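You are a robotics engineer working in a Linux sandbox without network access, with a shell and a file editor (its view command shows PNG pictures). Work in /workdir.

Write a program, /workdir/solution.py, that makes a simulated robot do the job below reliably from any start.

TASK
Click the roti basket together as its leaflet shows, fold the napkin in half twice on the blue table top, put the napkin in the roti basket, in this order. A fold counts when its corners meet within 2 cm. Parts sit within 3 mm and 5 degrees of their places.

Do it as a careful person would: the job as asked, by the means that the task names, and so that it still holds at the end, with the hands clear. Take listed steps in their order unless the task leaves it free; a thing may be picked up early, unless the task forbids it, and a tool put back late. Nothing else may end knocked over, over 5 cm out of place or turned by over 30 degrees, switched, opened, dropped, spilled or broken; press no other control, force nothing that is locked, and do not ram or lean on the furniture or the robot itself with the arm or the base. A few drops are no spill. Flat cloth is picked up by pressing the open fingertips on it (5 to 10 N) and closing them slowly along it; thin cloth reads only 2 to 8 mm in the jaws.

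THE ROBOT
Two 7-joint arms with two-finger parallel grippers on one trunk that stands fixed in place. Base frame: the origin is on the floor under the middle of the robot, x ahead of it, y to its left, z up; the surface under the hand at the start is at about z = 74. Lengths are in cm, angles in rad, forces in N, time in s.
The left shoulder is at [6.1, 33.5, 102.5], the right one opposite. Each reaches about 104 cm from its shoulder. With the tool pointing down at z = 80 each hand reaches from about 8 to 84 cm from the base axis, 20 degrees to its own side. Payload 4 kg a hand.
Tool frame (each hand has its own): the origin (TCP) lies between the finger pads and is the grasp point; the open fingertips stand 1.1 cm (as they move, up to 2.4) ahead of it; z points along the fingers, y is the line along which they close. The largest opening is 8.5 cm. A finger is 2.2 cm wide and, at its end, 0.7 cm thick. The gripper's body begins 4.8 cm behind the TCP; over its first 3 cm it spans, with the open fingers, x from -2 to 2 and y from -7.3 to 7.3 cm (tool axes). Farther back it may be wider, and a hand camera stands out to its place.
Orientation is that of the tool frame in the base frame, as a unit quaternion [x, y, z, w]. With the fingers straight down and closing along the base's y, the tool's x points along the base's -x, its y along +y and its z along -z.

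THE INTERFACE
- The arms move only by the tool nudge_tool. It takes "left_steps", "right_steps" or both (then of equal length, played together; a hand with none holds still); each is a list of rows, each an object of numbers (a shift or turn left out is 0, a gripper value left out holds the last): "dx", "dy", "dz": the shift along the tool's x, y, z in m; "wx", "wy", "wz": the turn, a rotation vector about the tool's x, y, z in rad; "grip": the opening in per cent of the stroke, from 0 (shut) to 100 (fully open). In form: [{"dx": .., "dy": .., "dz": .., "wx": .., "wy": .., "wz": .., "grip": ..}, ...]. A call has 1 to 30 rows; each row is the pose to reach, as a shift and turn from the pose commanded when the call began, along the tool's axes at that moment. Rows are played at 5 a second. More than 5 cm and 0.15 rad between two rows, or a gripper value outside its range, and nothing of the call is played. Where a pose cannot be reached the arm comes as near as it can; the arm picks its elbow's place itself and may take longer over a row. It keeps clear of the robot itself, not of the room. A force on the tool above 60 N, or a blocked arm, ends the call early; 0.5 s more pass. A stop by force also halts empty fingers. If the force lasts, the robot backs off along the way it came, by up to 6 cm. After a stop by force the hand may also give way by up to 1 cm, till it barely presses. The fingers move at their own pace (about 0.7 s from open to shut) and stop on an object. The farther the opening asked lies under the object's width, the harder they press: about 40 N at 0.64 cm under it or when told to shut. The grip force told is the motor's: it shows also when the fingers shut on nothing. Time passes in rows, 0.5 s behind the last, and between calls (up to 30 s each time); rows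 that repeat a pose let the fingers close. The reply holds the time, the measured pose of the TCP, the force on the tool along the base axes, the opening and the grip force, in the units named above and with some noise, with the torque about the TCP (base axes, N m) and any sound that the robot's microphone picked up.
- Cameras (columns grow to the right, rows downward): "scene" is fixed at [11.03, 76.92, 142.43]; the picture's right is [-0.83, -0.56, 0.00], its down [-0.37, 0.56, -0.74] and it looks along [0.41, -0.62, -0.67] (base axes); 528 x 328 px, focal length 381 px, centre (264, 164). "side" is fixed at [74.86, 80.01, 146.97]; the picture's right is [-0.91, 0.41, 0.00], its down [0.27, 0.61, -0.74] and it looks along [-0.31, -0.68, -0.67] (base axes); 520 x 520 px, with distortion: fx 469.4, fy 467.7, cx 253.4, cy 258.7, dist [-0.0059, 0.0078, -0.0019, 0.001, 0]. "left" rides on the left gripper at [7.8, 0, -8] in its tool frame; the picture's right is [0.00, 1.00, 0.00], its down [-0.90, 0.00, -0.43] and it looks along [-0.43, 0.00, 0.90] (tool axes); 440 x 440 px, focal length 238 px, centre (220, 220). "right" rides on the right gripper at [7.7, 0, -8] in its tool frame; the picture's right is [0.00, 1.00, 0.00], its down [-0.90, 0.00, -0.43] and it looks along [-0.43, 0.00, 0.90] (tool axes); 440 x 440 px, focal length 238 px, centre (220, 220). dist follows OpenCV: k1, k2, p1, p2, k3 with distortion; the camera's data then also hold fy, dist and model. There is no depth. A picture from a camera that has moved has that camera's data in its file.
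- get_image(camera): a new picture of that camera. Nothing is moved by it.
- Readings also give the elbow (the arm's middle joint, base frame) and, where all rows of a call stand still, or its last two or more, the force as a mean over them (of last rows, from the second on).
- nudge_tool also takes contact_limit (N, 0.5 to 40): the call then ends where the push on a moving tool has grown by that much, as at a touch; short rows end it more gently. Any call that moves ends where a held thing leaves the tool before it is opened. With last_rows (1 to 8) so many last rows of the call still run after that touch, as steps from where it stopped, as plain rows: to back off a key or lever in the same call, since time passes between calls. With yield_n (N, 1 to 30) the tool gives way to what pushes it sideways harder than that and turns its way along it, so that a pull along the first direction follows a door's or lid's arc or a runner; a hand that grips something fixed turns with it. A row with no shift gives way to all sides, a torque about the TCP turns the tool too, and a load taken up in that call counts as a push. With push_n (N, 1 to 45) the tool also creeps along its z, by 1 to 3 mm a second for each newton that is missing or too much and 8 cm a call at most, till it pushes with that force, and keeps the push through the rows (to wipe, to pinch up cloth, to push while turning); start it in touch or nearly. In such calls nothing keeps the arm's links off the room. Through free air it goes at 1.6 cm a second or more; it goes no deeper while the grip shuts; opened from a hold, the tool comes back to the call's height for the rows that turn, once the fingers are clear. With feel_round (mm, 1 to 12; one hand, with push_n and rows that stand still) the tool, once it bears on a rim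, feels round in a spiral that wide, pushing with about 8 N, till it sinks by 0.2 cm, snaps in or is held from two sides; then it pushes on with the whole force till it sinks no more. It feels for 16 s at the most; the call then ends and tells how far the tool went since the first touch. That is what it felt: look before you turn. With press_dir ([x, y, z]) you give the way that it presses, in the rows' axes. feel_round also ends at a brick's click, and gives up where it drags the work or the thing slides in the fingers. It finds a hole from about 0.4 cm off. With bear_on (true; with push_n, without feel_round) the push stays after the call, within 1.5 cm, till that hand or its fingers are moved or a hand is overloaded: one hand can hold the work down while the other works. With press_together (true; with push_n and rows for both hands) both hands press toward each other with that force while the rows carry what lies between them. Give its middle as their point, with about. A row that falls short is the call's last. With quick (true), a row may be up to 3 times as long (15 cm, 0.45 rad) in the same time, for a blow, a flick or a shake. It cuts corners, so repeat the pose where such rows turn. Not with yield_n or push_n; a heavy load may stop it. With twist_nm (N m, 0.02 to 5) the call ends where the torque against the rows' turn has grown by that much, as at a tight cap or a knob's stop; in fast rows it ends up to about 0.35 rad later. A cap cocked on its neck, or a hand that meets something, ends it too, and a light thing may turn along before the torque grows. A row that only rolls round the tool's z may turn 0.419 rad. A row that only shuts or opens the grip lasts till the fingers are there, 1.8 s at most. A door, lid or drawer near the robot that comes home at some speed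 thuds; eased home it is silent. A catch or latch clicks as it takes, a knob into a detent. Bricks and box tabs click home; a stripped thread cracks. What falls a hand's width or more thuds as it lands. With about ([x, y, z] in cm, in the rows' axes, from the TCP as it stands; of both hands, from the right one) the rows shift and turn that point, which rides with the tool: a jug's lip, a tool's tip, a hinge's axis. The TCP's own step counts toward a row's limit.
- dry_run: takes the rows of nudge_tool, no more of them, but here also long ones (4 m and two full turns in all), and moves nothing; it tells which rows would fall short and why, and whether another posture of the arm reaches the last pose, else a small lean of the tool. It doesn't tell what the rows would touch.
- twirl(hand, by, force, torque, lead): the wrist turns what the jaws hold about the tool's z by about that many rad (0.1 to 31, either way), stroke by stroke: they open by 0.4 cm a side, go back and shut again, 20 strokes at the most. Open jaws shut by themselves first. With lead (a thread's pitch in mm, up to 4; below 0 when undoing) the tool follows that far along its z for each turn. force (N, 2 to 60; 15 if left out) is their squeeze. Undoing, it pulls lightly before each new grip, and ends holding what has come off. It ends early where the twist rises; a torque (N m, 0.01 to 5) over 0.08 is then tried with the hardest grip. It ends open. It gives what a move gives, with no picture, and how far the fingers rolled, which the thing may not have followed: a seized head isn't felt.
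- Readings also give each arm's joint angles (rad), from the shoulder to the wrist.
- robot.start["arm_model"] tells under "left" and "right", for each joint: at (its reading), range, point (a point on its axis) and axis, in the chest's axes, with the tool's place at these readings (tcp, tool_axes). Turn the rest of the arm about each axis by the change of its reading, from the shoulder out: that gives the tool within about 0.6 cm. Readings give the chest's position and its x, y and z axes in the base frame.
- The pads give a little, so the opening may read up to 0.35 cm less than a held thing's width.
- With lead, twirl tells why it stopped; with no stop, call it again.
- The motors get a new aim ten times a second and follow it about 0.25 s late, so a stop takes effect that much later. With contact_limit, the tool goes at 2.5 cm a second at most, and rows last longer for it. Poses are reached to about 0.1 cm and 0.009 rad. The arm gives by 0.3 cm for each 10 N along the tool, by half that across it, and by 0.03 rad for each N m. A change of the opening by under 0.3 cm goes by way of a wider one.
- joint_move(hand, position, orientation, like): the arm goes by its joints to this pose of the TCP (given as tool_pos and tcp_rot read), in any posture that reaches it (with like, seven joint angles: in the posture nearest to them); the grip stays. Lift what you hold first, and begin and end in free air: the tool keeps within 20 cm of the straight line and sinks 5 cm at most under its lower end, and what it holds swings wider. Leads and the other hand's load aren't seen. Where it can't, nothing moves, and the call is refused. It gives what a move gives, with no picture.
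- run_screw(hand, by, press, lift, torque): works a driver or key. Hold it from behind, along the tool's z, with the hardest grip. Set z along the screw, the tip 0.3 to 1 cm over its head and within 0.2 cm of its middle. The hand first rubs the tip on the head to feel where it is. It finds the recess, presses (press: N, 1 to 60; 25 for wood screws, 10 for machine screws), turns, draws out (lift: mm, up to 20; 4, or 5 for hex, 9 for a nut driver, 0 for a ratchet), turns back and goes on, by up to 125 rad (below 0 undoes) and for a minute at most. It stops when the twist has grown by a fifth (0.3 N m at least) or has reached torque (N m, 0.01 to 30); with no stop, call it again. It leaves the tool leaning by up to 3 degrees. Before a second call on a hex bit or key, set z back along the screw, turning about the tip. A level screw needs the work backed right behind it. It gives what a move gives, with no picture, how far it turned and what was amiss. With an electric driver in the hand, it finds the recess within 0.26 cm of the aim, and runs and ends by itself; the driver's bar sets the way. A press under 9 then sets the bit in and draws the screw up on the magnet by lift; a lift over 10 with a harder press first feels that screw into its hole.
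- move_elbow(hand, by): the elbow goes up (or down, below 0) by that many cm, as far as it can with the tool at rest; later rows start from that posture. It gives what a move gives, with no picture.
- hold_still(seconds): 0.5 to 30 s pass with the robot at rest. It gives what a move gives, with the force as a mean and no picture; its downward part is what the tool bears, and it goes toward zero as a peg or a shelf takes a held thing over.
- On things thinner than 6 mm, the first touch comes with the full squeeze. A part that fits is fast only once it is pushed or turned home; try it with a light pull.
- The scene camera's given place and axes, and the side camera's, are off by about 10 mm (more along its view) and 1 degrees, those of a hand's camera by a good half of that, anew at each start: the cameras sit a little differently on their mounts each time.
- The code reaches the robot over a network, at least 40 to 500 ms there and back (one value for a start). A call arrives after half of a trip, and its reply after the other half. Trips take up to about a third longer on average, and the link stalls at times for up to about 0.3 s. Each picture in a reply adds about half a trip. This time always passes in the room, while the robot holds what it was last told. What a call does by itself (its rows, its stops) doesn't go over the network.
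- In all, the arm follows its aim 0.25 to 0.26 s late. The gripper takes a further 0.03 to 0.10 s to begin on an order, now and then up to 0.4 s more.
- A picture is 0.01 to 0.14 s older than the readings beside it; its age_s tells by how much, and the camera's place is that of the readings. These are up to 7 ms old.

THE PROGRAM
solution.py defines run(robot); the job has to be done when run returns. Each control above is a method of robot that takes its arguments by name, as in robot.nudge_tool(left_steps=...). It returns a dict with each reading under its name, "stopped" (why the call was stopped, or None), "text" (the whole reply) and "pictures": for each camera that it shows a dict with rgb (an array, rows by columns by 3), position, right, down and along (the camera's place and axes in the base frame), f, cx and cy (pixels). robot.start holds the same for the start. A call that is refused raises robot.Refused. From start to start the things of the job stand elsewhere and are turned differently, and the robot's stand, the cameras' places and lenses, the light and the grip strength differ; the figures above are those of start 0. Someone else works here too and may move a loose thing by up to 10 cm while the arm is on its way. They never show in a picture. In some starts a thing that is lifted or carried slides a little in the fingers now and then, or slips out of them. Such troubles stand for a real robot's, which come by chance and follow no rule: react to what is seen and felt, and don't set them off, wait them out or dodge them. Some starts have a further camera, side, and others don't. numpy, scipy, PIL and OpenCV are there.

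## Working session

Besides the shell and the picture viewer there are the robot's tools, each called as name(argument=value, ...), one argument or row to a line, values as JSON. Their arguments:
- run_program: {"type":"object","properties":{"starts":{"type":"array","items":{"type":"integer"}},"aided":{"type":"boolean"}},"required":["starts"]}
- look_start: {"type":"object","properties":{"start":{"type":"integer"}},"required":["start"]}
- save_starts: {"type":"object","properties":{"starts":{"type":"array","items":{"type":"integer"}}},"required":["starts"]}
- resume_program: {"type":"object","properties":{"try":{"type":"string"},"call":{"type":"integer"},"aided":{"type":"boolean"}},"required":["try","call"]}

Start 0 reads:
t: 0.0
left_tool_pos: [53.79, 7.67, 103.68]
left_tcp_rot: [0.0, 1.0, 0.0, 0.0]
left_wrist_force: [-0.6, -0.4, 0.4]
left_wrist_torque: [-0.05, 0.0, 0.03]
left_opening: 8.52
left_grasp_force: 0.1
left_joint angles: [0.239, 0.623, -0.497, 1.086, 0.283, 1.496, 2.464]
left_elbow: [29.63, 28.01, 136.75]
right_tool_pos: [53.16, -33.28, 98.73]
right_tcp_rot: [0.0, 1.0, 0.0, 0.001]
right_wrist_force: [0.6, -0.2, 1.4]
right_wrist_torque: [-0.01, -0.01, 0.01]
right_opening: 8.53
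right_grasp_force: 0.1
right_joint angles: [-0.632, 0.684, -1.124, 1.47, 0.621, 1.375, 2.62]
right_elbow: [26.15, -49.2, 135.23]
chest position: [0.0, 0.0, 102.49]
chest axes: [[1.0, 0.0004, 0.0], [-0.0004, 1.0, 0.0], [0.0, 0.0, 1.0]]
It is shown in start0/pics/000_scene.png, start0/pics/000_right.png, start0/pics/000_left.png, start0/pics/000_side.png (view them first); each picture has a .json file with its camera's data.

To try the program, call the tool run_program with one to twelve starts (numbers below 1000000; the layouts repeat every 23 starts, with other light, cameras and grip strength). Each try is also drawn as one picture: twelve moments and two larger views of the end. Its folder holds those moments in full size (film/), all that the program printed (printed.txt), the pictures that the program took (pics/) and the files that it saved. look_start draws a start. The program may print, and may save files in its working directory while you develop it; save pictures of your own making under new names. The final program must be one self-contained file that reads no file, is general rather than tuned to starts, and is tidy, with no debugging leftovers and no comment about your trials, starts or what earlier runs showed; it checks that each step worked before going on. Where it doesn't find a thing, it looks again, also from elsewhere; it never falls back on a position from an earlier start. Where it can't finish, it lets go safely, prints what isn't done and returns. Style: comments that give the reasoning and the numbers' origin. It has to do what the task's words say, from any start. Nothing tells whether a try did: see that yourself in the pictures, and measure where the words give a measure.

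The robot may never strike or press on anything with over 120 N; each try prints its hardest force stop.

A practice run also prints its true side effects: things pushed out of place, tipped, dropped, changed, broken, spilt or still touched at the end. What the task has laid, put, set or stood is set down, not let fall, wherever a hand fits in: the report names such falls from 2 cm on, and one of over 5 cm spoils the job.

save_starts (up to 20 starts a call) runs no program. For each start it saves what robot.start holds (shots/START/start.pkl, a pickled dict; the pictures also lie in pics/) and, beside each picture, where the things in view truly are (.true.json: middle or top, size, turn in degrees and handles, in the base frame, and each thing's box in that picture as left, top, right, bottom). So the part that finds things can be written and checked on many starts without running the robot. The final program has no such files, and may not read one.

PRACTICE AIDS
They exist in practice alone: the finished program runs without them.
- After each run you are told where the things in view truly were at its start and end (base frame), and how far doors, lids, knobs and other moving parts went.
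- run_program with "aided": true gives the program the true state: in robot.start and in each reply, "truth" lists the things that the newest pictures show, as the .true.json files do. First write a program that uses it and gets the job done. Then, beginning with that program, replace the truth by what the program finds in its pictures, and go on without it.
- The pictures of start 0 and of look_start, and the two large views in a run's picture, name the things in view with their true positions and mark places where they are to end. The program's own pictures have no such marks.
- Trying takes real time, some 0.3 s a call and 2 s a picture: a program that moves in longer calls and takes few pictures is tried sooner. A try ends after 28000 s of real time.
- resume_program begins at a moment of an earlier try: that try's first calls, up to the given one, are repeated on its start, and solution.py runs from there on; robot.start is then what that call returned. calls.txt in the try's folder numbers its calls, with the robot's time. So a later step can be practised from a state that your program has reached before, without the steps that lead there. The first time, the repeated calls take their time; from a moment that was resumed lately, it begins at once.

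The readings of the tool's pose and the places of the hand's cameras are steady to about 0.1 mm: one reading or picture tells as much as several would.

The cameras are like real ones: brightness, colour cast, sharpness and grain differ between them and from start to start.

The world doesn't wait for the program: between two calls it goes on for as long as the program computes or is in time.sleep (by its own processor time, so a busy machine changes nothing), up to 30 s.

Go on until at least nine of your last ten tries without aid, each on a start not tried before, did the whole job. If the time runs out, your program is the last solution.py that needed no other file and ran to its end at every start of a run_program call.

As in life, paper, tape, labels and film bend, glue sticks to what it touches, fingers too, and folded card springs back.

```bash
cd /workdir; ls -laR . | head -50; cat start0/pics/*.json; nproc; free -g; python3 -c "import cv2, scipy, numpy; print(cv2.__version__, scipy.__version__, numpy.__version__)"
```

```text
.:
total 16
drwxr-xr-x  4 agent agent 4096 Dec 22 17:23 .
drwxr-xr-x 22 root  root  4096 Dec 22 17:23 ..
drwxr-xr-x  2 agent agent 4096 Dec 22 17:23 pics
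drwxr-xr-x  3 agent agent 4096 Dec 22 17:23 start0

./pics:
total 8
drwxr-xr-x 2 agent agent 4096 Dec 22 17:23 .
drwxr-xr-x 4 agent agent 4096 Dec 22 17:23 ..

./start0:
total 12
drwxr-xr-x 3 agent agent 4096 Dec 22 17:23 .
drwxr-xr-x 4 agent agent 4096 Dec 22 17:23 ..
drwxr-xr-x 2 agent agent 4096 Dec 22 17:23 pics

./start0/pics:
total 1200
drwxr-xr-x 2 agent agent   4096 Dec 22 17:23 .
drwxr-xr-x 3 agent agent   4096 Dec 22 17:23 ..
-rw-r--r-- 1 agent agent    193 Jan  1  1970 000_left.json
-rw-r--r-- 1 agent agent 312594 Jan  1  1970 000_left.png
-rw-r--r-- 1 agent agent    195 Jan  1  1970 000_right.json
-rw-r--r-- 1 agent agent 228260 Jan  1  1970 000_right.png
-rw-r--r-- 1 agent agent    197 Jan  1  1970 000_scene.json
-rw-r--r-- 1 agent agent 278957 Jan  1  1970 000_scene.png
-rw-r--r-- 1 agent agent    274 Jan  1  1970 000_side.json
-rw-r--r-- 1 agent agent 373428 Jan  1  1970 000_side.png
{"position": [45.98, 7.62, 111.6], "right": [-0.0011, 1.0, -0.0006], "down": [0.9031, 0.0012, 0.4294], "along": [0.4294, -0.0001, -0.9031], "f": 237.6, "cx": 220.0, "cy": 220.0, "age_s": 0.024}{"position": [45.51, -33.24, 106.78], "right": [-0.0008, 1.0, -0.0002], "down": [0.9024, 0.0008, 0.4309], "along": [0.4309, 0.0002, -0.9024], "f": 237.6, "cx": 220.0, "cy": 220.0, "age_s": 0.048}{"position": [11.03, 76.92, 142.43], "right": [-0.8312, -0.5559, 0.0], "down": [-0.3729, 0.5575, -0.7417], "along": [0.4123, -0.6165, -0.6707], "f": 381.3, "cx": 264.0, "cy": 164.0, "age_s": 0.106}{"position": [74.86, 80.01, 146.97], "right": [-0.9116, 0.4111, 0.0], "down": [0.2749, 0.6096, -0.7436], "along": [-0.3056, -0.6778, -0.6687], "f": 469.4, "cx": 253.4, "cy": 258.7, "fy": 467.7, "dist": [-0.0059, 0.0078, -0.0019, 0.001, 0], "model": "radial", "age_s": 0.053}2
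               total        used        free      shared  buff/cache   available
Mem:               3           0           3           0           0           3
Swap:              0           0           0
4.12.0 1.16.1 2.3.5
```

View /workdir/start0/pics/000_scene.png

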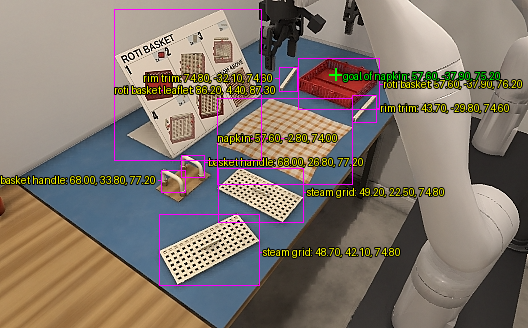

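View /workdir/start0/pics/000_side.png

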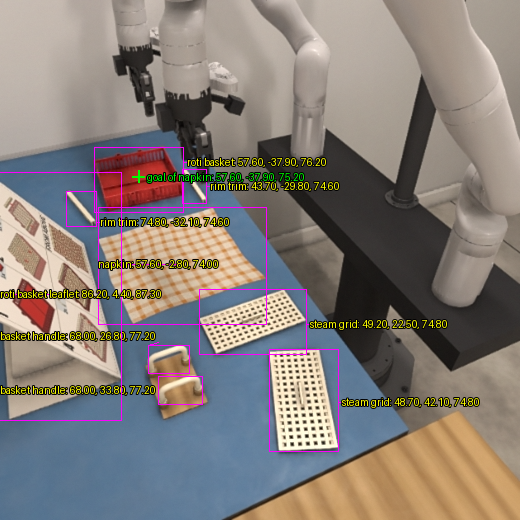

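View /workdir/start0/pics/000_left.png

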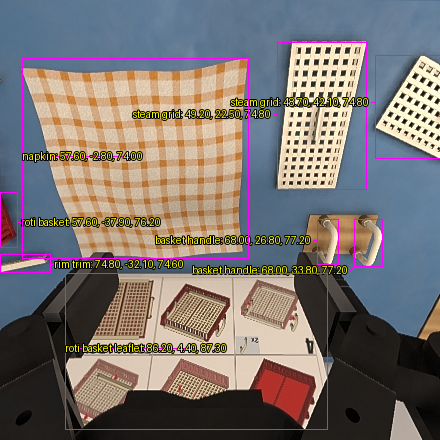

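View /workdir/start0/pics/000_right.png

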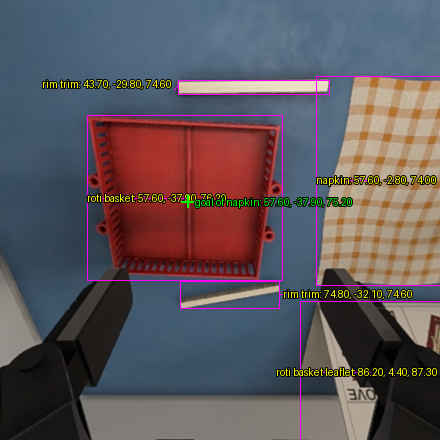

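save_starts(
  starts=[0,1,2,3,4,5,6,7,8,9,10,11],
)

```text
shots/0: start.pkl, pics/000_scene.true.json, pics/000_right.true.json, pics/000_left.true.json, pics/000_side.true.json
shots/1: start.pkl, pics/000_scene.true.json, pics/000_right.true.json, pics/000_left.true.json, pics/000_side.true.json
shots/2: start.pkl, pics/000_scene.true.json, pics/000_right.true.json, pics/000_left.true.json, pics/000_side.true.json
shots/3: start.pkl, pics/000_scene.true.json, pics/000_right.true.json, pics/000_left.true.json, pics/000_side.true.json
shots/4: start.pkl, pics/000_scene.true.json, pics/000_right.true.json, pics/000_left.true.json, pics/000_side.true.json
shots/5: start.pkl, pics/000_scene.true.json, pics/000_right.true.json, pics/000_left.true.json, pics/000_side.true.json
shots/6: start.pkl, pics/000_scene.true.json, pics/000_right.true.json, pics/000_left.true.json, pics/000_side.true.json
shots/7: start.pkl, pics/000_scene.true.json, pics/000_right.true.json, pics/000_left.true.json, pics/000_side.true.json
shots/8: start.pkl, pics/000_scene.true.json, pics/000_right.true.json, pics/000_left.true.json, pics/000_side.true.json
shots/9: start.pkl, pics/000_scene.true.json, pics/000_right.true.json, pics/000_left.true.json, pics/000_side.true.json
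shots/10: start.pkl, pics/000_scene.true.json, pics/000_right.true.json, pics/000_left.true.json, pics/000_side.true.json
shots/11: start.pkl, pics/000_scene.true.json, pics/000_right.true.json, pics/000_left.true.json, pics/000_side.true.json
```

look_start(
  start=1,
)

```text
t: 0.0
left_tool_pos: [37.58, -2.3, 99.38]
left_tcp_rot: [-0.001, 1.0, 0.0, 0.0]
left_wrist_force: [0.2, 0.3, 0.7]
left_wrist_torque: [0.0, 0.0, -0.03]
left_opening: 8.53
left_grasp_force: 0.0
left_joint angles: [0.632, 0.457, -0.319, 1.463, 0.147, 1.244, 2.173]
left_elbow: [21.09, 22.79, 140.31]
right_tool_pos: [41.65, -49.5, 109.11]
right_tcp_rot: [0.0, 1.0, 0.0, 0.0]
right_wrist_force: [-0.2, 0.6, -0.5]
right_wrist_torque: [0.03, 0.0, -0.03]
right_opening: 8.53
right_grasp_force: 0.1
right_joint angles: [0.147, 0.218, 0.745, 1.517, -0.148, 1.464, -2.538]
right_elbow: [15.24, -32.44, 143.5]
chest position: [-0.0, 0.01, 102.47]
chest axes: [[1.0, 0.0004, 0.0], [-0.0004, 1.0, 0.0], [0.0, 0.0, 1.0]]
pictures: runs/002_start1/pics/000_scene.png, runs/002_start1/pics/000_right.png, runs/002_start1/pics/000_left.png, runs/002_start1/pics/000_side.png
```

```bash
cd /workdir; ls shots/0 shots/0/pics; for c in scene left right; do cat shots/0/pics/000_$c.true.json; echo; done; python3 -c "
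import pickle
d=pickle.load(open('shots/0/start.pkl','rb'))
for k,v in d.items():
    if k!='pictures': print(k, repr(v))
for k,v in d['pictures'].items(): print(k, {a:b for a,b in v.items() if a!='rgb'})
"
```

```text
shots/0:
pics
start.pkl

shots/0/pics:
000_left.json
000_left.png
000_left.true.json
000_right.json
000_right.png
000_right.true.json
000_scene.json
000_scene.png
000_scene.true.json
000_side.json
000_side.png
000_side.true.json
{"time_s": 0.0, "things": [{"name": "roti basket", "centre": [57.6, -37.9, 76.2], "size": [23.4, 20.8, 4.5], "yaw": -93.0, "tilt": 0, "foot_top_z": [74.0, 78.5], "box": [298, 58, 379, 109]}, {"name": "steam grid", "centre": [49.2, 22.5, 74.8], "size": [9.5, 19.5, 1.7], "yaw": 91.0, "tilt": 0, "foot_top_z": [74.0, 75.7], "box": [218, 168, 303, 222]}, {"name": "steam grid", "centre": [48.7, 42.1, 74.8], "size": [9.5, 19.5, 1.7], "yaw": 159.0, "tilt": 0, "foot_top_z": [74.0, 75.7], "box": [159, 214, 259, 285]}, {"name": "basket handle", "centre": [68.0, 33.8, 77.2], "size": [1.4, 7.8, 5.5], "yaw": -90.0, "tilt": 0, "foot_top_z": [74.5, 80.0], "box": [161, 170, 185, 192]}, {"name": "rim trim", "centre": [43.7, -29.8, 74.6], "size": [17.0, 1.2, 1.3], "yaw": -89.0, "tilt": 0, "foot_top_z": [74.0, 75.3], "box": [352, 95, 376, 122]}, {"name": "basket handle", "centre": [68.0, 26.8, 77.2], "size": [1.4, 7.8, 5.5], "yaw": -90.0, "tilt": 0, "foot_top_z": [74.5, 80.0], "box": [181, 155, 204, 177]}, {"name": "rim trim", "centre": [74.8, -32.1, 74.6], "size": [17.0, 1.2, 1.3], "yaw": -77.0, "tilt": 0, "foot_top_z": [74.0, 75.3], "box": [279, 67, 297, 91]}, {"name": "napkin", "centre": [57.6, -2.8, 74.0], "corners": [[41.2, 12.2, 74.1], [42.6, -18.0, 74.1], [73.0, -17.3, 74.2], [71.6, 13.0, 74.1]], "top_z": 74.2, "own_corners": [[41.2, 12.2, 74.1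], [42.6, -18.0, 74.1], [73.0, -17.3, 74.2], [71.6, 13.0, 74.1]], "lies_open": 1.0, "box": [217, 98, 352, 184]}, {"name": "blue table top", "top": [70.0, -6.7, 74.0], "size": [121.5, 68.0], "yaw": -90.0}, {"name": "roti basket", "top": [57.6, -37.9, 75.2], "size": [19.6, 19.6], "yaw": -93.0}, {"name": "roti basket leaflet", "centre": [86.2, 4.4, 87.3], "size": [42.0, 19.3, 26.5], "yaw": -90.0, "tilt": 0, "foot_top_z": [74.0, 100.5], "box": [114, 9, 261, 160]}]}
{"time_s": 0.0, "things": [{"name": "roti basket", "centre": [57.6, -37.9, 76.2], "size": [23.4, 20.8, 4.5], "yaw": -93.0, "tilt": 0, "foot_top_z": [74.0, 78.5], "box": [0, 192, 17, 247]}, {"name": "steam grid", "centre": [49.2, 22.5, 74.8], "size": [9.5, 19.5, 1.7], "yaw": 91.0, "tilt": 0, "foot_top_z": [74.0, 75.7], "box": [277, 42, 366, 189]}, {"name": "steam grid", "centre": [48.7, 42.1, 74.8], "size": [9.5, 19.5, 1.7], "yaw": 159.0, "tilt": 0, "foot_top_z": [74.0, 75.7], "box": [375, 55, 440, 158]}, {"name": "basket handle", "centre": [68.0, 33.8, 77.2], "size": [1.4, 7.8, 5.5], "yaw": -90.0, "tilt": 0, "foot_top_z": [74.5, 80.0], "box": [354, 219, 382, 266]}, {"name": "rim trim", "centre": [43.7, -29.8, 74.6], "size": [17.0, 1.2, 1.3], "yaw": -89.0, "tilt": 0, "foot_top_z": [74.0, 75.3]}, {"name": "basket handle", "centre": [68.0, 26.8, 77.2], "size": [1.4, 7.8, 5.5], "yaw": -90.0, "tilt": 0, "foot_top_z": [74.5, 80.0], "box": [317, 219, 338, 264]}, {"name": "rim trim", "centre": [74.8, -32.1, 74.6], "size": [17.0, 1.2, 1.3], "yaw": -77.0, "tilt": 0, "foot_top_z": [74.0, 75.3], "box": [0, 254, 50, 272]}, {"name": "napkin", "centre": [57.6, -2.8, 74.0], "corners": [[41.2, 12.2, 74.1], [42.6, -18.0, 74.1], [73.0, -17.3, 74.2], [71.6, 13.0, 74.1]], "top_z": 74.2, "own_corners": [[41.2, 12.2, 74.1], [42.6, -18.0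, 74.1], [73.0, -17.3, 74.2], [71.6, 13.0, 74.1]], "lies_open": 1.0, "box": [22, 58, 248, 258]}, {"name": "blue table top", "top": [70.0, -6.7, 74.0], "size": [121.5, 68.0], "yaw": -90.0}, {"name": "roti basket", "top": [57.6, -37.9, 75.2], "size": [19.6, 19.6], "yaw": -93.0}, {"name": "roti basket leaflet", "centre": [86.2, 4.4, 87.3], "size": [42.0, 19.3, 26.5], "yaw": -90.0, "tilt": 0, "foot_top_z": [74.0, 100.5], "box": [65, 273, 327, 429]}]}
{"time_s": 0.0, "things": [{"name": "roti basket", "centre": [57.6, -37.9, 76.2], "size": [23.4, 20.8, 4.5], "yaw": -93.0, "tilt": 0, "foot_top_z": [74.0, 78.5], "box": [87, 115, 282, 280]}, {"name": "steam grid", "centre": [49.2, 22.5, 74.8], "size": [9.5, 19.5, 1.7], "yaw": 91.0, "tilt": 0, "foot_top_z": [74.0, 75.7]}, {"name": "steam grid", "centre": [48.7, 42.1, 74.8], "size": [9.5, 19.5, 1.7], "yaw": 159.0, "tilt": 0, "foot_top_z": [74.0, 75.7]}, {"name": "basket handle", "centre": [68.0, 33.8, 77.2], "size": [1.4, 7.8, 5.5], "yaw": -90.0, "tilt": 0, "foot_top_z": [74.5, 80.0]}, {"name": "rim trim", "centre": [43.7, -29.8, 74.6], "size": [17.0, 1.2, 1.3], "yaw": -89.0, "tilt": 0, "foot_top_z": [74.0, 75.3], "box": [178, 80, 329, 94]}, {"name": "basket handle", "centre": [68.0, 26.8, 77.2], "size": [1.4, 7.8, 5.5], "yaw": -90.0, "tilt": 0, "foot_top_z": [74.5, 80.0]}, {"name": "rim trim", "centre": [74.8, -32.1, 74.6], "size": [17.0, 1.2, 1.3], "yaw": -77.0, "tilt": 0, "foot_top_z": [74.0, 75.3], "box": [180, 281, 279, 308]}, {"name": "napkin", "centre": [57.6, -2.8, 74.0], "corners": [[41.2, 12.2, 74.1], [42.6, -18.0, 74.1], [73.0, -17.3, 74.2], [71.6, 13.0, 74.1]], "top_z": 74.2, "own_corners": [[41.2, 12.2, 74.1], [42.6, -18.0, 74.1], [73.0, -17.3, 74.2], [71.6, 13.0, 74.1]], "lies_open": 1.0, "box": [316, 76, 440, 285]},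 {"name": "blue table top", "top": [70.0, -6.7, 74.0], "size": [121.5, 68.0], "yaw": -90.0}, {"name": "roti basket", "top": [57.6, -37.9, 75.2], "size": [19.6, 19.6], "yaw": -93.0}, {"name": "roti basket leaflet", "centre": [86.2, 4.4, 87.3], "size": [42.0, 19.3, 26.5], "yaw": -90.0, "tilt": 0, "foot_top_z": [74.0, 100.5], "box": [300, 301, 440, 440]}]}
stopped None
text 't: 0.0\nleft_tool_pos: [53.79, 7.67, 103.68]\nleft_tcp_rot: [0.0, 1.0, 0.0, 0.0]\nleft_wrist_force: [-0.6, -0.4, 0.4]\nleft_wrist_torque: [-0.05, 0.0, 0.03]\nleft_opening: 8.52\nleft_grasp_force: 0.1\nleft_joint angles: [0.239, 0.623, -0.497, 1.086, 0.283, 1.496, 2.464]\nleft_elbow: [29.63, 28.01, 136.75]\nright_tool_pos: [53.16, -33.28, 98.73]\nright_tcp_rot: [0.0, 1.0, 0.0, 0.001]\nright_wrist_force: [0.6, -0.2, 1.4]\nright_wrist_torque: [-0.01, -0.01, 0.01]\nright_opening: 8.53\nright_grasp_force: 0.1\nright_joint angles: [-0.632, 0.684, -1.124, 1.47, 0.621, 1.375, 2.62]\nright_elbow: [26.15, -49.2, 135.23]\nchest position: [0.0, 0.0, 102.49]\nchest axes: [[1.0, 0.0004, 0.0], [-0.0004, 1.0, 0.0], [0.0, 0.0, 1.0]]'
t 0.0
left_tool_pos [53.79, 7.67, 103.68]
left_tcp_rot [0.0, 1.0, 0.0, 0.0]
left_wrist_force [-0.6, -0.4, 0.4]
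left_wrist_torque [-0.05, 0.0, 0.03]
left_opening 8.52
left_grasp_force 0.1
left_joint angles [0.239, 0.623, -0.497, 1.086, 0.283, 1.496, 2.464]
left_elbow [29.63, 28.01, 136.75]
right_tool_pos [53.16, -33.28, 98.73]
right_tcp_rot [0.0, 1.0, 0.0, 0.001]
right_wrist_force [0.6, -0.2, 1.4]
right_wrist_torque [-0.01, -0.01, 0.01]
right_opening 8.53
right_grasp_force 0.1
right_joint angles [-0.632, 0.684, -1.124, 1.47, 0.621, 1.375, 2.62]
right_elbow [26.15, -49.2, 135.23]
chest position [0.0, 0.0, 102.49]
chest axes [[1.0, 0.0004, 0.0], [-0.0004, 1.0, 0.0], [0.0, 0.0, 1.0]]
arm_model {'left': {'at': [0.23963, 0.62291, -0.49724, 1.08612, 0.28292, 1.49557, 2.4644], 'range': [[-3.05433, 3.05433], [-2.19911, 2.19911], [-3.05433, 3.05433], [0.03491, 2.53073], [-3.05433, 3.05433], [-2.04204, 2.04204], [-3.05433, 3.05433]], 'point': [[6.0, 33.0, -12.84], [6.13, 33.52, 0.0], [18.2, 31.23, 17.09], [29.75, 27.83, 34.35], [45.58, 14.32, 32.96], [53.81, 7.7, 32.16], [53.79, 7.68, 15.42]], 'axis': [[0.0, 0.0, -1.0], [0.2374, 0.9714, 0.0], [0.5667, -0.1385, 0.8122], [0.585, 0.7617, -0.2783], [0.7774, -0.6245, -0.0752], [0.6263, 0.7796, 0.0], [0.0, 0.0, -1.0]], 'slides': [False, False, False, False, False, False, False], 'tcp': [53.79, 7.68, 1.21], 'tool_axes': [[-1.0, -0.0004, 0.0], [-0.0004, 1.0, 0.0], [0.0, 0.0, -1.0]]}, 'right': {'at': [-0.63251, 0.68487, -1.12364, 1.46957, 0.62064, 1.37462, 2.62044], 'range': [[-3.05433, 3.05433], [-2.19911, 2.19911], [-3.05433, 3.05433], [0.03491, 2.53073], [-3.05433, 3.05433], [-2.04204, 2.04204], [-3.05433, 3.05433]], 'point': [[6.0, -33.0, -12.84], [5.68, -33.43, 0.0], [16.04, -41.82, 16.29], [26.57, -49.2, 32.95], [44.11, -38.53, 29.28], [53.11, -33.33, 27.22], [53.12, -33.31, 10.48]], 'axis': [[0.0, 0.0, 1.0], [0.5912, 0.8065, 0.0], [-0.5102, 0.374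, -0.7745], [-0.3076, 0.7617, 0.5703], [-0.8507, -0.4887, 0.1939], [-0.4982, 0.8671, -0.0002], [-0.0011, -0.0003, 1.0]], 'slides': [False, False, False, False, False, False, False], 'tcp': [53.14, -33.31, -3.73], 'tool_axes': [[-1.0, -0.0003, -0.0011], [-0.0003, 1.0, 0.0004], [0.0011, 0.0003, -1.0]]}}
scene {'position': array([ 11.03,  76.92, 142.43]), 'right': array([-0.8312, -0.5559,  0.    ]), 'down': array([-0.3729,  0.5575, -0.7417]), 'along': array([ 0.4123, -0.6165, -0.6707]), 'f': 381.3, 'cx': 264.0, 'cy': 164.0, 'age_s': 0.106}
right {'position': array([ 45.51, -33.24, 106.78]), 'right': array([-8.e-04,  1.e+00, -2.e-04]), 'down': array([9.024e-01, 8.000e-04, 4.309e-01]), 'along': array([ 4.309e-01,  2.000e-04, -9.024e-01]), 'f': 237.6, 'cx': 220.0, 'cy': 220.0, 'age_s': 0.048}
left {'position': array([ 45.98,   7.62, 111.6 ]), 'right': array([-1.1e-03,  1.0e+00, -6.0e-04]), 'down': array([0.9031, 0.0012, 0.4294]), 'along': array([ 4.294e-01, -1.000e-04, -9.031e-01]), 'f': 237.6, 'cx': 220.0, 'cy': 220.0, 'age_s': 0.024}
side {'position': array([ 74.86,  80.01, 146.97]), 'right': array([-0.9116,  0.4111,  0.    ]), 'down': array([ 0.2749,  0.6096, -0.7436]), 'along': array([-0.3056, -0.6778, -0.6687]), 'f': 469.4, 'cx': 253.4, 'cy': 258.7, 'fy': 467.7, 'dist': array([-0.0059,  0.0078, -0.0019,  0.001 ,  0.    ]), 'model': 'radial', 'age_s': 0.053}
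```

```bash
cd /workdir; cat > mont.py <<'E'
import sys, cv2, numpy as np
def montage(files, out, cols, scale=1.0):
    ims=[cv2.imread(f) if isinstance(f,str) else f for f in files]
    ims=[i for i in ims if i is not None]
    if scale!=1: ims=[cv2.resize(i,None,fx=scale,fy=scale,interpolation=cv2.INTER_CUBIC) for i in ims]
    h=max(i.shape[0] for i in ims); w=max(i.shape[1] for i in ims)
    rows=(len(ims)+cols-1)//cols
    M=np.zeros((rows*h,cols*w,3),np.uint8)
    for k,i in enumerate(ims):
        M[k//cols*h:k//cols*h+i.shape[0],k%cols*w:k%cols*w+i.shape[1]]=i
    cv2.imwrite(out,M)
if __name__=='__main__':
    montage(sys.argv[4:],sys.argv[1],int(sys.argv[2]),float(sys.argv[3]))
E
mkdir -p v; python3 mont.py v/m.png 3 1 shots/{0,1,2,3,4,5,6,7,8,9,10,11}/pics/000_scene.png
```

```text
(no output)
```

View /workdir/v/m.png

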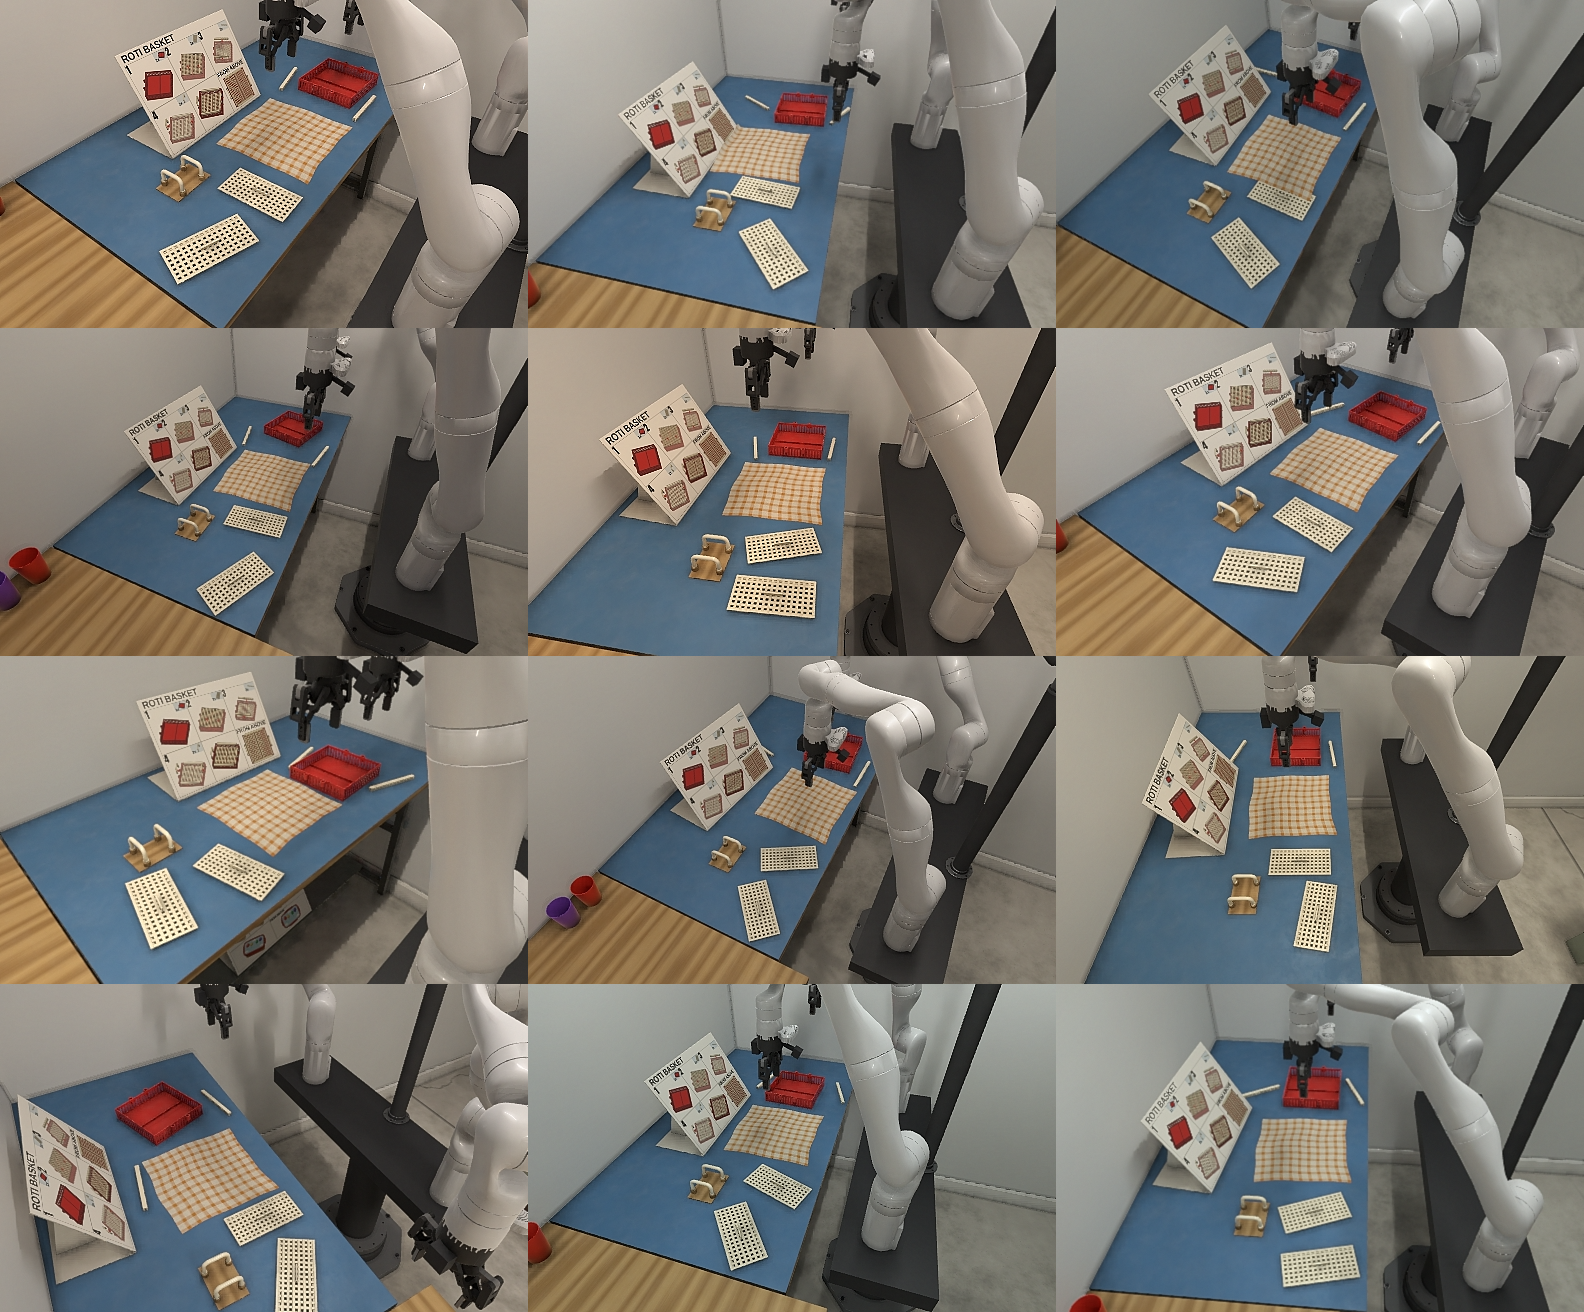

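save_starts(
  starts=[12,13,14,15,16,17,18,19,20,21,22],
)

```text
shots/12: start.pkl, pics/000_scene.true.json, pics/000_right.true.json, pics/000_left.true.json, pics/000_side.true.json
shots/13: start.pkl, pics/000_scene.true.json, pics/000_right.true.json, pics/000_left.true.json, pics/000_side.true.json
shots/14: start.pkl, pics/000_scene.true.json, pics/000_right.true.json, pics/000_left.true.json, pics/000_side.true.json
shots/15: start.pkl, pics/000_scene.true.json, pics/000_right.true.json, pics/000_left.true.json, pics/000_side.true.json
shots/16: start.pkl, pics/000_scene.true.json, pics/000_right.true.json, pics/000_left.true.json, pics/000_side.true.json
shots/17: start.pkl, pics/000_scene.true.json, pics/000_right.true.json, pics/000_left.true.json, pics/000_side.true.json
shots/18: start.pkl, pics/000_scene.true.json, pics/000_right.true.json, pics/000_left.true.json, pics/000_side.true.json
shots/19: start.pkl, pics/000_scene.true.json, pics/000_right.true.json, pics/000_left.true.json, pics/000_side.true.json
shots/20: start.pkl, pics/000_scene.true.json, pics/000_right.true.json, pics/000_left.true.json, pics/000_side.true.json
shots/21: start.pkl, pics/000_scene.true.json, pics/000_right.true.json, pics/000_left.true.json, pics/000_side.true.json
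shots/22: start.pkl, pics/000_scene.true.json, pics/000_right.true.json, pics/000_left.true.json, pics/000_side.true.json
```

```bash
cd /workdir; cat > tab.py <<'E'
import json,pickle,glob
for s in range(23):
    d=pickle.load(open(f'shots/{s}/start.pkl','rb'))
    T={}
    for f in glob.glob(f'shots/{s}/pics/*.true.json'):
        for t in json.load(open(f))['things']:
            T[(t['name'],tuple(t.get('centre',t.get('top'))))]=t
    print('==',s,list(d['pictures']),d['left_tool_pos'],d['right_tool_pos'], d['chest position'])
    o=[]
    for k in sorted(T):
        t=T[k]
        if t['name']=='napkin': o.append(f"nap {t['corners']}")
        elif t['name']=='roti basket' and 'top' in t: continue
        else: o.append(f"{t['name'].split()[-1]} {k[1][0]},{k[1][1]} y{t['yaw']:.0f}"+(f" z{k[1][2]} sz{t['size']}" if s<3 or t['name'].startswith('blue') else ''))
    print('  ',' | '.join(o))
E
python3 tab.py
```

```text
== 0 ['scene', 'right', 'left', 'side'] [53.79, 7.67, 103.68] [53.16, -33.28, 98.73] [0.0, 0.0, 102.49]
   handle 68.0,26.8 y-90 z77.2 sz[1.4, 7.8, 5.5] | handle 68.0,33.8 y-90 z77.2 sz[1.4, 7.8, 5.5] | top 70.0,-6.7 y-90 z74.0 sz[121.5, 68.0] | nap [[41.2, 12.2, 74.1], [42.6, -18.0, 74.1], [73.0, -17.3, 74.2], [71.6, 13.0, 74.1]] | trim 43.7,-29.8 y-89 z74.6 sz[17.0, 1.2, 1.3] | trim 74.8,-32.1 y-77 z74.6 sz[17.0, 1.2, 1.3] | basket 57.6,-37.9 y-93 z76.2 sz[23.4, 20.8, 4.5] | leaflet 86.2,4.4 y-90 z87.3 sz[42.0, 19.3, 26.5] | grid 48.7,42.1 y159 z74.8 sz[9.5, 19.5, 1.7] | grid 49.2,22.5 y91 z74.8 sz[9.5, 19.5, 1.7]
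== 1 ['scene', 'right', 'left', 'side'] [37.58, -2.3, 99.38] [41.65, -49.5, 109.11] [-0.0, 0.01, 102.47]
   handle 68.0,16.8 y-90 z77.2 sz[1.4, 7.8, 5.5] | handle 68.0,23.8 y-90 z77.2 sz[1.4, 7.8, 5.5] | top 70.0,-16.7 y-90 z74.0 sz[121.5, 68.0] | nap [[47.5, 1.4, 74.1], [49.2, -28.7, 74.1], [78.6, -27.5, 75.8], [77.8, 2.4, 74.2]] | trim 38.9,-45.9 y-111 z74.6 sz[17.0, 1.2, 1.3] | trim 77.6,-49.4 y145 z74.6 sz[17.0, 1.2, 1.3] | basket 55.7,-45.5 y-86 z76.2 sz[23.4, 20.8, 4.5] | grid 48.8,29.5 y-136 z74.8 sz[9.5, 19.5, 1.7] | grid 56.5,8.5 y-94 z74.8 sz[9.5, 19.5, 1.7]
== 2 ['scene', 'right', 'left', 'side'] [44.72, 10.65, 106.06] [44.91, -30.63, 106.63] [-0.0, 0.0, 102.46]
   handle 68.0,26.8 y-90 z77.2 sz[1.4, 7.8, 5.5] | handle 68.0,33.8 y-90 z77.2 sz[1.4, 7.8, 5.5] | top 70.0,-6.7 y-90 z74.0 sz[121.5, 68.0] | nap [[39.9, 16.9, 74.9], [41.4, -13.2, 74.1], [71.7, -12.3, 74.2], [70.2, 17.9, 74.1]] | trim 40.6,-25.5 y-97 z74.6 sz[17.0, 1.2, 1.3] | trim 85.8,-35.1 y-177 z74.6 sz[17.0, 1.2, 1.3] | basket 55.9,-33.5 y85 z76.2 sz[23.4, 20.8, 4.5] | grid 48.7,18.9 y-91 z74.8 sz[9.5, 19.5, 1.7] | grid 49.5,39.0 y68 z74.8 sz[9.5, 19.5, 1.7]
== 3 ['scene', 'right', 'left', 'side'] [43.05, 16.14, 107.01] [49.89, -21.57, 103.32] [0.0, 0.01, 102.47]
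   handle 73.0,36.8 y-90 | handle 73.0,43.8 y-90 | top 75.0,3.3 y-90 z74.0 sz[121.5, 68.0] | nap [[46.2, 22.2, 74.1], [47.6, -8.0, 74.1], [78.0, -7.3, 74.2], [76.6, 23.0, 74.1]] | trim 45.1,-14.4 y-97 | trim 82.1,-18.1 y-76 | basket 63.3,-31.2 y-106 | grid 50.6,54.0 y153 | grid 55.1,31.2 y95
== 4 ['scene', 'right', 'left', 'side'] [54.34, 1.06, 108.45] [47.9, -49.34, 107.54] [0.01, -0.0, 102.47]
   handle 63.0,21.8 y-90 | handle 63.0,28.7 y-90 | top 65.0,-11.7 y-90 z74.0 sz[121.5, 68.0] | nap [[36.3, 7.2, 74.1], [37.6, -23.1, 74.1], [68.0, -22.3, 74.2], [66.6, 7.9, 74.1]] | trim 36.3,-37.0 y87 | trim 66.6,-32.6 y-75 | basket 50.1,-39.2 y-90 | leaflet 86.1,-7.0 y-94 | grid 45.3,33.1 y93 | grid 46.2,17.3 y-70
== 5 ['scene', 'right', 'left', 'side'] [50.0, 21.33, 100.75] [48.93, -23.67, 99.66] [0.02, -0.0, 102.48]
   handle 63.0,36.8 y-90 | handle 63.0,43.8 y-90 | top 65.0,3.3 y-90 z74.0 sz[121.5, 68.0] | nap [[36.2, 22.2, 74.1], [37.6, -8.0, 74.1], [68.0, -7.3, 74.2], [66.6, 23.0, 74.1]] | trim 33.7,-25.5 y-94 | trim 73.1,-18.4 y63 | basket 50.5,-26.1 y-97 | leaflet 83.1,13.9 y-92 | grid 44.1,32.6 y-93 | grid 46.0,51.4 y115
== 6 ['scene', 'right', 'left', 'side'] [43.21, 15.67, 107.84] [50.86, -19.14, 99.83] [0.01, 0.01, 102.47]
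   handle 73.0,36.8 y-90 | handle 73.0,43.7 y-90 | top 75.0,3.3 y-90 z74.0 sz[121.5, 68.0] | nap [[50.6, 20.5, 74.1], [51.7, -9.7, 74.1], [82.0, -9.3, 74.2], [81.0, 20.9, 74.1]] | trim 47.2,-29.8 y-109 | trim 78.6,-22.8 y103 | basket 63.1,-21.2 y-89 | grid 52.8,29.9 y-79 | grid 57.0,48.5 y-105
== 7 ['scene', 'right', 'left', 'side'] [44.79, 10.31, 105.59] [54.54, -30.98, 99.33] [-0.0, 0.01, 102.5]
   handle 68.0,26.8 y-90 | handle 68.0,33.8 y-90 | top 70.0,-6.7 y-90 z74.0 sz[121.5, 68.0] | nap [[38.1, -19.5, 74.1], [68.4, -21.2, 74.2], [69.5, 9.0, 74.1], [39.2, 10.7, 74.1]] | trim 39.8,-30.0 y-91 | trim 87.3,-27.1 y-20 | basket 56.0,-37.8 y-85 | grid 48.1,22.2 y-60 | grid 48.1,43.8 y41
== 8 ['scene', 'right', 'left', 'side'] [54.08, 5.32, 107.66] [47.58, -40.81, 106.95] [0.0, -0.01, 102.5]
   handle 68.0,26.8 y-90 | handle 68.0,33.7 y-90 | top 70.0,-6.7 y-90 z74.0 sz[121.5, 68.0] | nap [[39.5, 8.2, 74.1], [41.7, -22.0, 74.1], [72.0, -20.4, 74.2], [69.8, 9.8, 74.1]] | trim 39.8,-34.9 y95 | trim 81.1,-35.7 y75 | basket 55.3,-37.9 y-90 | leaflet 87.4,-4.2 y-87 | grid 46.5,36.4 y-9 | grid 51.8,19.1 y-90
== 9 ['scene', 'right', 'left', 'side'] [47.03, 56.67, 104.41] [46.35, -28.39, 108.01] [-0.02, -0.0, 102.49]
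   handle 73.0,21.8 y-90 | handle 73.0,28.8 y-90 | top 75.0,-11.7 y-90 z74.0 sz[121.5, 68.0] | nap [[46.3, 7.2, 74.1], [47.6, -23.0, 74.1], [78.0, -22.3, 74.2], [76.6, 8.0, 74.1]] | trim 45.9,-37.3 y-79 | trim 81.3,-12.4 y81 | basket 65.6,-40.2 y-69 | grid 55.5,14.2 y-90 | grid 56.9,32.6 y-33
== 10 ['scene', 'right', 'left', 'side'] [45.81, 4.16, 99.6] [42.92, -38.67, 108.99] [0.0, -0.0, 102.47]
   handle 58.0,26.8 y-90 | handle 58.0,33.8 y-90 | top 60.0,-6.7 y-90 z74.0 sz[121.5, 68.0] | nap [[31.2, 12.2, 74.1], [32.6, -18.0, 74.1], [63.0, -17.3, 74.2], [61.6, 13.0, 74.1]] | trim 29.6,-37.1 y109 | trim 64.4,-38.9 y78 | basket 48.5,-32.1 y89 | leaflet 76.1,-2.8 y-90 | grid 37.8,23.8 y72 | grid 41.8,43.4 y-140
== 11 ['scene', 'right', 'left', 'side'] [54.3, -1.47, 106.58] [50.28, -47.77, 106.9] [-0.0, 0.0, 102.51]
   handle 68.0,16.8 y-90 | handle 68.0,23.8 y-90 | top 70.0,-16.7 y-90 z74.0 sz[121.5, 68.0] | nap [[40.1, 3.9, 74.1], [42.9, -26.2, 74.1], [73.1, -24.0, 74.2], [70.4, 6.2, 74.1]] | trim 40.4,-42.8 y113 | trim 77.5,-39.5 y-149 | basket 56.5,-42.2 y-90 | leaflet 89.7,-9.7 y-95 | grid 47.5,33.9 y103 | grid 50.4,16.7 y-67
== 12 ['scene', 'right', 'left', 'side'] [53.73, 7.98, 99.82] [48.51, -36.52, 101.43] [-0.01, -0.01, 102.48]
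   handle 63.0,21.8 y-90 | handle 63.0,28.8 y-90 | top 65.0,-11.7 y-90 z74.0 sz[121.5, 68.0] | nap [[36.3, 7.2, 74.1], [37.6, -23.0, 74.1], [68.0, -22.3, 74.2], [66.6, 8.0, 74.1]] | trim 32.2,-18.4 y-92 | trim 73.0,-46.6 y46 | basket 46.4,-38.0 y-88 | leaflet 83.7,-14.1 y-101 | grid 44.6,21.8 y-89 | grid 47.0,40.4 y30
== 13 ['scene', 'right', 'left', 'side'] [37.54, 2.54, 102.81] [50.93, -37.1, 106.0] [-0.0, 0.01, 102.48]
   handle 73.0,16.8 y-90 | handle 73.0,23.8 y-90 | top 75.0,-16.7 y-90 z74.0 sz[121.5, 68.0] | nap [[46.3, 2.2, 74.1], [47.6, -28.0, 74.1], [78.0, -27.3, 74.2], [76.6, 3.0, 74.1]] | trim 44.2,-43.7 y-81 | trim 85.9,-35.1 y-85 | basket 61.6,-43.2 y-90 | grid 53.5,12.7 y65 | grid 59.5,35.1 y-88
== 14 ['scene', 'right', 'left', 'side'] [37.37, 4.39, 102.2] [44.05, -31.82, 107.35] [-0.01, 0.0, 102.48]
   handle 68.0,26.8 y-90 | handle 68.0,33.8 y-90 | top 70.0,-6.7 y-90 z74.0 sz[121.5, 68.0] | nap [[41.2, 12.2, 74.1], [42.6, -18.0, 74.1], [73.0, -17.3, 74.2], [71.6, 13.0, 74.1]] | trim 40.0,-38.3 y99 | trim 76.6,-38.0 y167 | basket 54.9,-37.8 y-91 | grid 44.6,41.9 y164 | grid 49.6,18.0 y-91
== 15 ['scene', 'right', 'left', 'side'] [37.49, 3.04, 105.59] [55.52, -50.8, 98.82] [-0.02, -0.01, 102.49]
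   handle 63.0,26.8 y-90 | handle 63.0,33.8 y-90 | top 65.0,-6.7 y-90 z74.0 sz[121.5, 68.0] | nap [[36.4, 14.0, 74.1], [37.8, -16.2, 74.1], [68.2, -15.4, 74.2], [66.8, 14.8, 74.1]] | trim 34.3,-39.1 y-83 | trim 68.8,-33.6 y103 | basket 49.7,-37.9 y80 | grid 42.2,23.5 y-92 | grid 53.6,42.8 y76
== 16 ['scene', 'right', 'left', 'side'] [37.55, 2.4, 102.28] [51.2, -41.52, 106.23] [-0.0, -0.02, 102.47]
   handle 68.0,26.8 y-90 | handle 68.0,33.8 y-90 | top 70.0,-6.7 y-90 z74.0 sz[121.5, 68.0] | nap [[37.5, -15.9, 74.1], [67.6, -19.1, 74.2], [70.2, 11.0, 74.1], [40.0, 14.2, 74.1]] | trim 42.8,-43.3 y87 | trim 85.1,-36.2 y-23 | basket 56.0,-35.2 y-90 | grid 49.5,22.1 y-84 | grid 51.3,41.0 y-135
== 17 ['scene', 'right', 'left', 'side'] [54.3, 2.04, 107.9] [43.24, -40.43, 101.65] [-0.0, 0.02, 102.48]
   handle 73.0,21.8 y-90 | handle 73.0,28.8 y-90 | top 75.0,-11.7 y-90 z74.0 sz[121.5, 68.0] | nap [[46.3, 7.2, 74.1], [47.6, -23.0, 74.1], [78.0, -22.3, 74.2], [76.6, 8.0, 74.1]] | trim 47.6,-39.9 y-76 | trim 85.8,-35.4 y163 | basket 62.8,-40.4 y-89 | grid 52.7,16.9 y87 | grid 52.9,37.1 y21
== 18 ['scene', 'right', 'left', 'side'] [54.35, 1.03, 108.04] [47.2, -49.8, 106.19] [0.01, 0.01, 102.48]
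   handle 58.0,21.8 y-90 | handle 58.0,28.7 y-90 | top 60.0,-11.7 y-90 z74.0 sz[121.5, 68.0] | nap [[31.3, 7.2, 74.1], [32.6, -23.1, 74.1], [63.0, -22.3, 74.2], [61.6, 7.9, 74.1]] | trim 31.9,-39.0 y79 | trim 69.2,-44.2 y-96 | basket 49.6,-45.3 y-8 | leaflet 80.6,-5.7 y-87 | grid 38.7,33.2 y-67 | grid 56.3,13.6 y91
== 19 ['scene', 'right', 'left', 'side'] [45.68, 5.34, 99.52] [49.9, -38.0, 102.01] [-0.02, 0.01, 102.47]
   handle 68.0,21.8 y-90 | handle 68.0,28.7 y-90 | top 70.0,-11.7 y-90 z74.0 sz[121.5, 68.0] | nap [[41.3, 7.2, 74.1], [42.6, -23.1, 74.1], [73.0, -22.3, 74.2], [71.6, 7.9, 74.1]] | trim 42.7,-36.6 y-90 | trim 58.7,-25.5 y-7 | basket 57.4,-40.6 y-91 | leaflet 85.8,-3.3 y-96 | grid 47.0,16.4 y-97 | grid 53.0,35.0 y16
== 20 ['scene', 'right', 'left', 'side'] [45.52, 6.68, 105.31] [50.99, -33.45, 99.66] [0.0, 0.01, 102.48]
   handle 58.0,31.8 y-90 | handle 58.0,38.8 y-90 | top 60.0,-1.7 y-90 z74.0 sz[121.5, 68.0] | nap [[31.2, 17.2, 74.1], [32.6, -13.0, 74.1], [63.0, -12.3, 74.2], [61.6, 18.0, 74.1]] | trim 34.5,-16.3 y13 | trim 71.0,-29.8 y99 | basket 46.3,-36.4 y-83 | leaflet 81.3,2.7 y-86 | grid 37.8,41.6 y-80 | grid 38.9,26.3 y-77
== 21 ['scene', 'right', 'left', 'side'] [54.31, -2.29, 107.65] [51.25, -53.88, 99.32] [0.01, 0.01, 102.48]
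   handle 58.0,21.8 y-90 | handle 58.0,28.7 y-90 | top 60.0,-11.7 y-90 z74.0 sz[121.5, 68.0] | nap [[31.3, 7.2, 74.1], [32.6, -23.1, 74.1], [63.0, -22.3, 74.2], [61.6, 7.9, 74.1]] | trim 47.2,-26.7 y14 | trim 70.2,-35.1 y82 | basket 48.2,-51.9 y-73 | leaflet 77.5,-2.1 y-84 | grid 40.3,17.0 y-109 | grid 42.9,38.0 y-151
== 22 ['scene', 'right', 'left', 'side'] [53.94, 6.58, 106.79] [49.2, -38.86, 104.16] [-0.01, 0.02, 102.48]
   handle 68.0,26.8 y-90 | handle 68.0,33.7 y-90 | top 70.0,-6.7 y-90 z74.0 sz[121.5, 68.0] | nap [[41.3, 12.2, 74.1], [42.6, -18.1, 74.1], [73.0, -17.3, 74.2], [71.6, 12.9, 74.1]] | trim 40.9,-34.6 y-104 | trim 83.6,-35.8 y53 | basket 57.1,-36.4 y-94 | leaflet 91.2,-1.8 y-87 | grid 48.4,40.1 y75 | grid 51.9,24.3 y79
```

```bash
cd /workdir; cat > base.py <<'E'
import numpy as np, cv2, pickle, time
from scipy.spatial.transform import Rotation as Rot
def down(yaw=0.0, lean=0.0, roll=0.0):
    R0=np.diag([-1.,1.,-1.])
    return Rot.from_euler('z',yaw,degrees=True).as_matrix()@Rot.from_euler('y',-lean,degrees=True).as_matrix()@Rot.from_euler('x',roll,degrees=True).as_matrix()@R0
class B:
    def __init__(s,robot):
        s.r=robot; s.last=robot.start; s.n=0; s.log=[]
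    def pose(s,h):
        return np.array(s.last[h+'_tool_pos'],float), Rot.from_quat(s.last[h+'_tcp_rot']).as_matrix()
    def nudge(s,**k):
        s.last=s.r.nudge_tool(**k); return s.last
    def move(s,h,p=None,R=None,grip=None,step=4.0,hold=0,**k):
        for _ in range(4):
            p0,R0=s.pose(h)
            pp=p0 if p is None else np.array(p,float); RR=R0 if R is None else R
            d=R0.T@(pp-p0); w=Rot.from_matrix(R0.T@RR).as_rotvec()
            n=max(1,int(np.ceil(max(np.linalg.norm(d)/step,np.linalg.norm(w)/0.14))))
            rows=[]
            for i in range(1,min(n,30-hold)+1):
                f=i/n; r=dict(zip(('dx','dy','dz','wx','wy','wz'),map(float,np.r_[d*f/100,w*f])))
                if grip is not None: r['grip']=grip
                rows.append(r)
            rows+= [rows[-1]]*hold
            s.nudge(**{h+'_steps':rows},**k)
            if n<=30-hold or s.last['stopped']: break
        return s.last
    def pic(s,c,name=None):
        r=s.r.get_image(camera=c); p=r['pictures'][c]
        if name:
            cv2.imwrite(name+'.png',p['rgb'][...,::-1])
            pickle.dump(dict(pic=p,pose={h:s.pose(h) for h in('left','right')},truth=r.get('truth')),open(name+'.pkl','wb'))
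        return p
E
cat > e1.py <<'E'
def run(robot):
    b=B(robot)
    r=b.move('left',[55,4,104],down(0,25),grip=100)
    print(r.keys(), r['text'], r['pictures'].keys())
    b.pic('left','leaf0')
    for i,(y,z,x) in enumerate([(18,101,76),(4,101,76),(-9,101,76),(-9,90,69),(4,90,69),(18,90,69)]):
        r=b.move('left',[x,y,z],down(0,20)); print(r['left_tool_pos'],r['stopped'])
        b.pic('left',f'leaf{i+1}')
    b.move('left',[60,25,100],down())
    b.move('left',[62,30,86],down()); b.pic('left','hand0')
    b.move('left',[68,30,88],down(90)); b.pic('left','hand1')
    b.move('left',[50,22.5,82],down()); b.pic('left','grid0')
    b.move('left',[50,22.5,80],down(90)); b.pic('left','grid1')
    b.move('right',[58,-38,88],down()); b.pic('right','bas0')
    b.move('right',[58,-38,88],down(90)); b.pic('right','bas1')
    b.move('right',[57,-27,82],down(0)); b.pic('right','bas2')
    b.move('right',[43.7,-30,81],down(0)); b.pic('right','trim0')
    b.move('right',[43.7,-30,100],down(0))
E
cat base.py e1.py > solution.py
```

```text
(no output)
```

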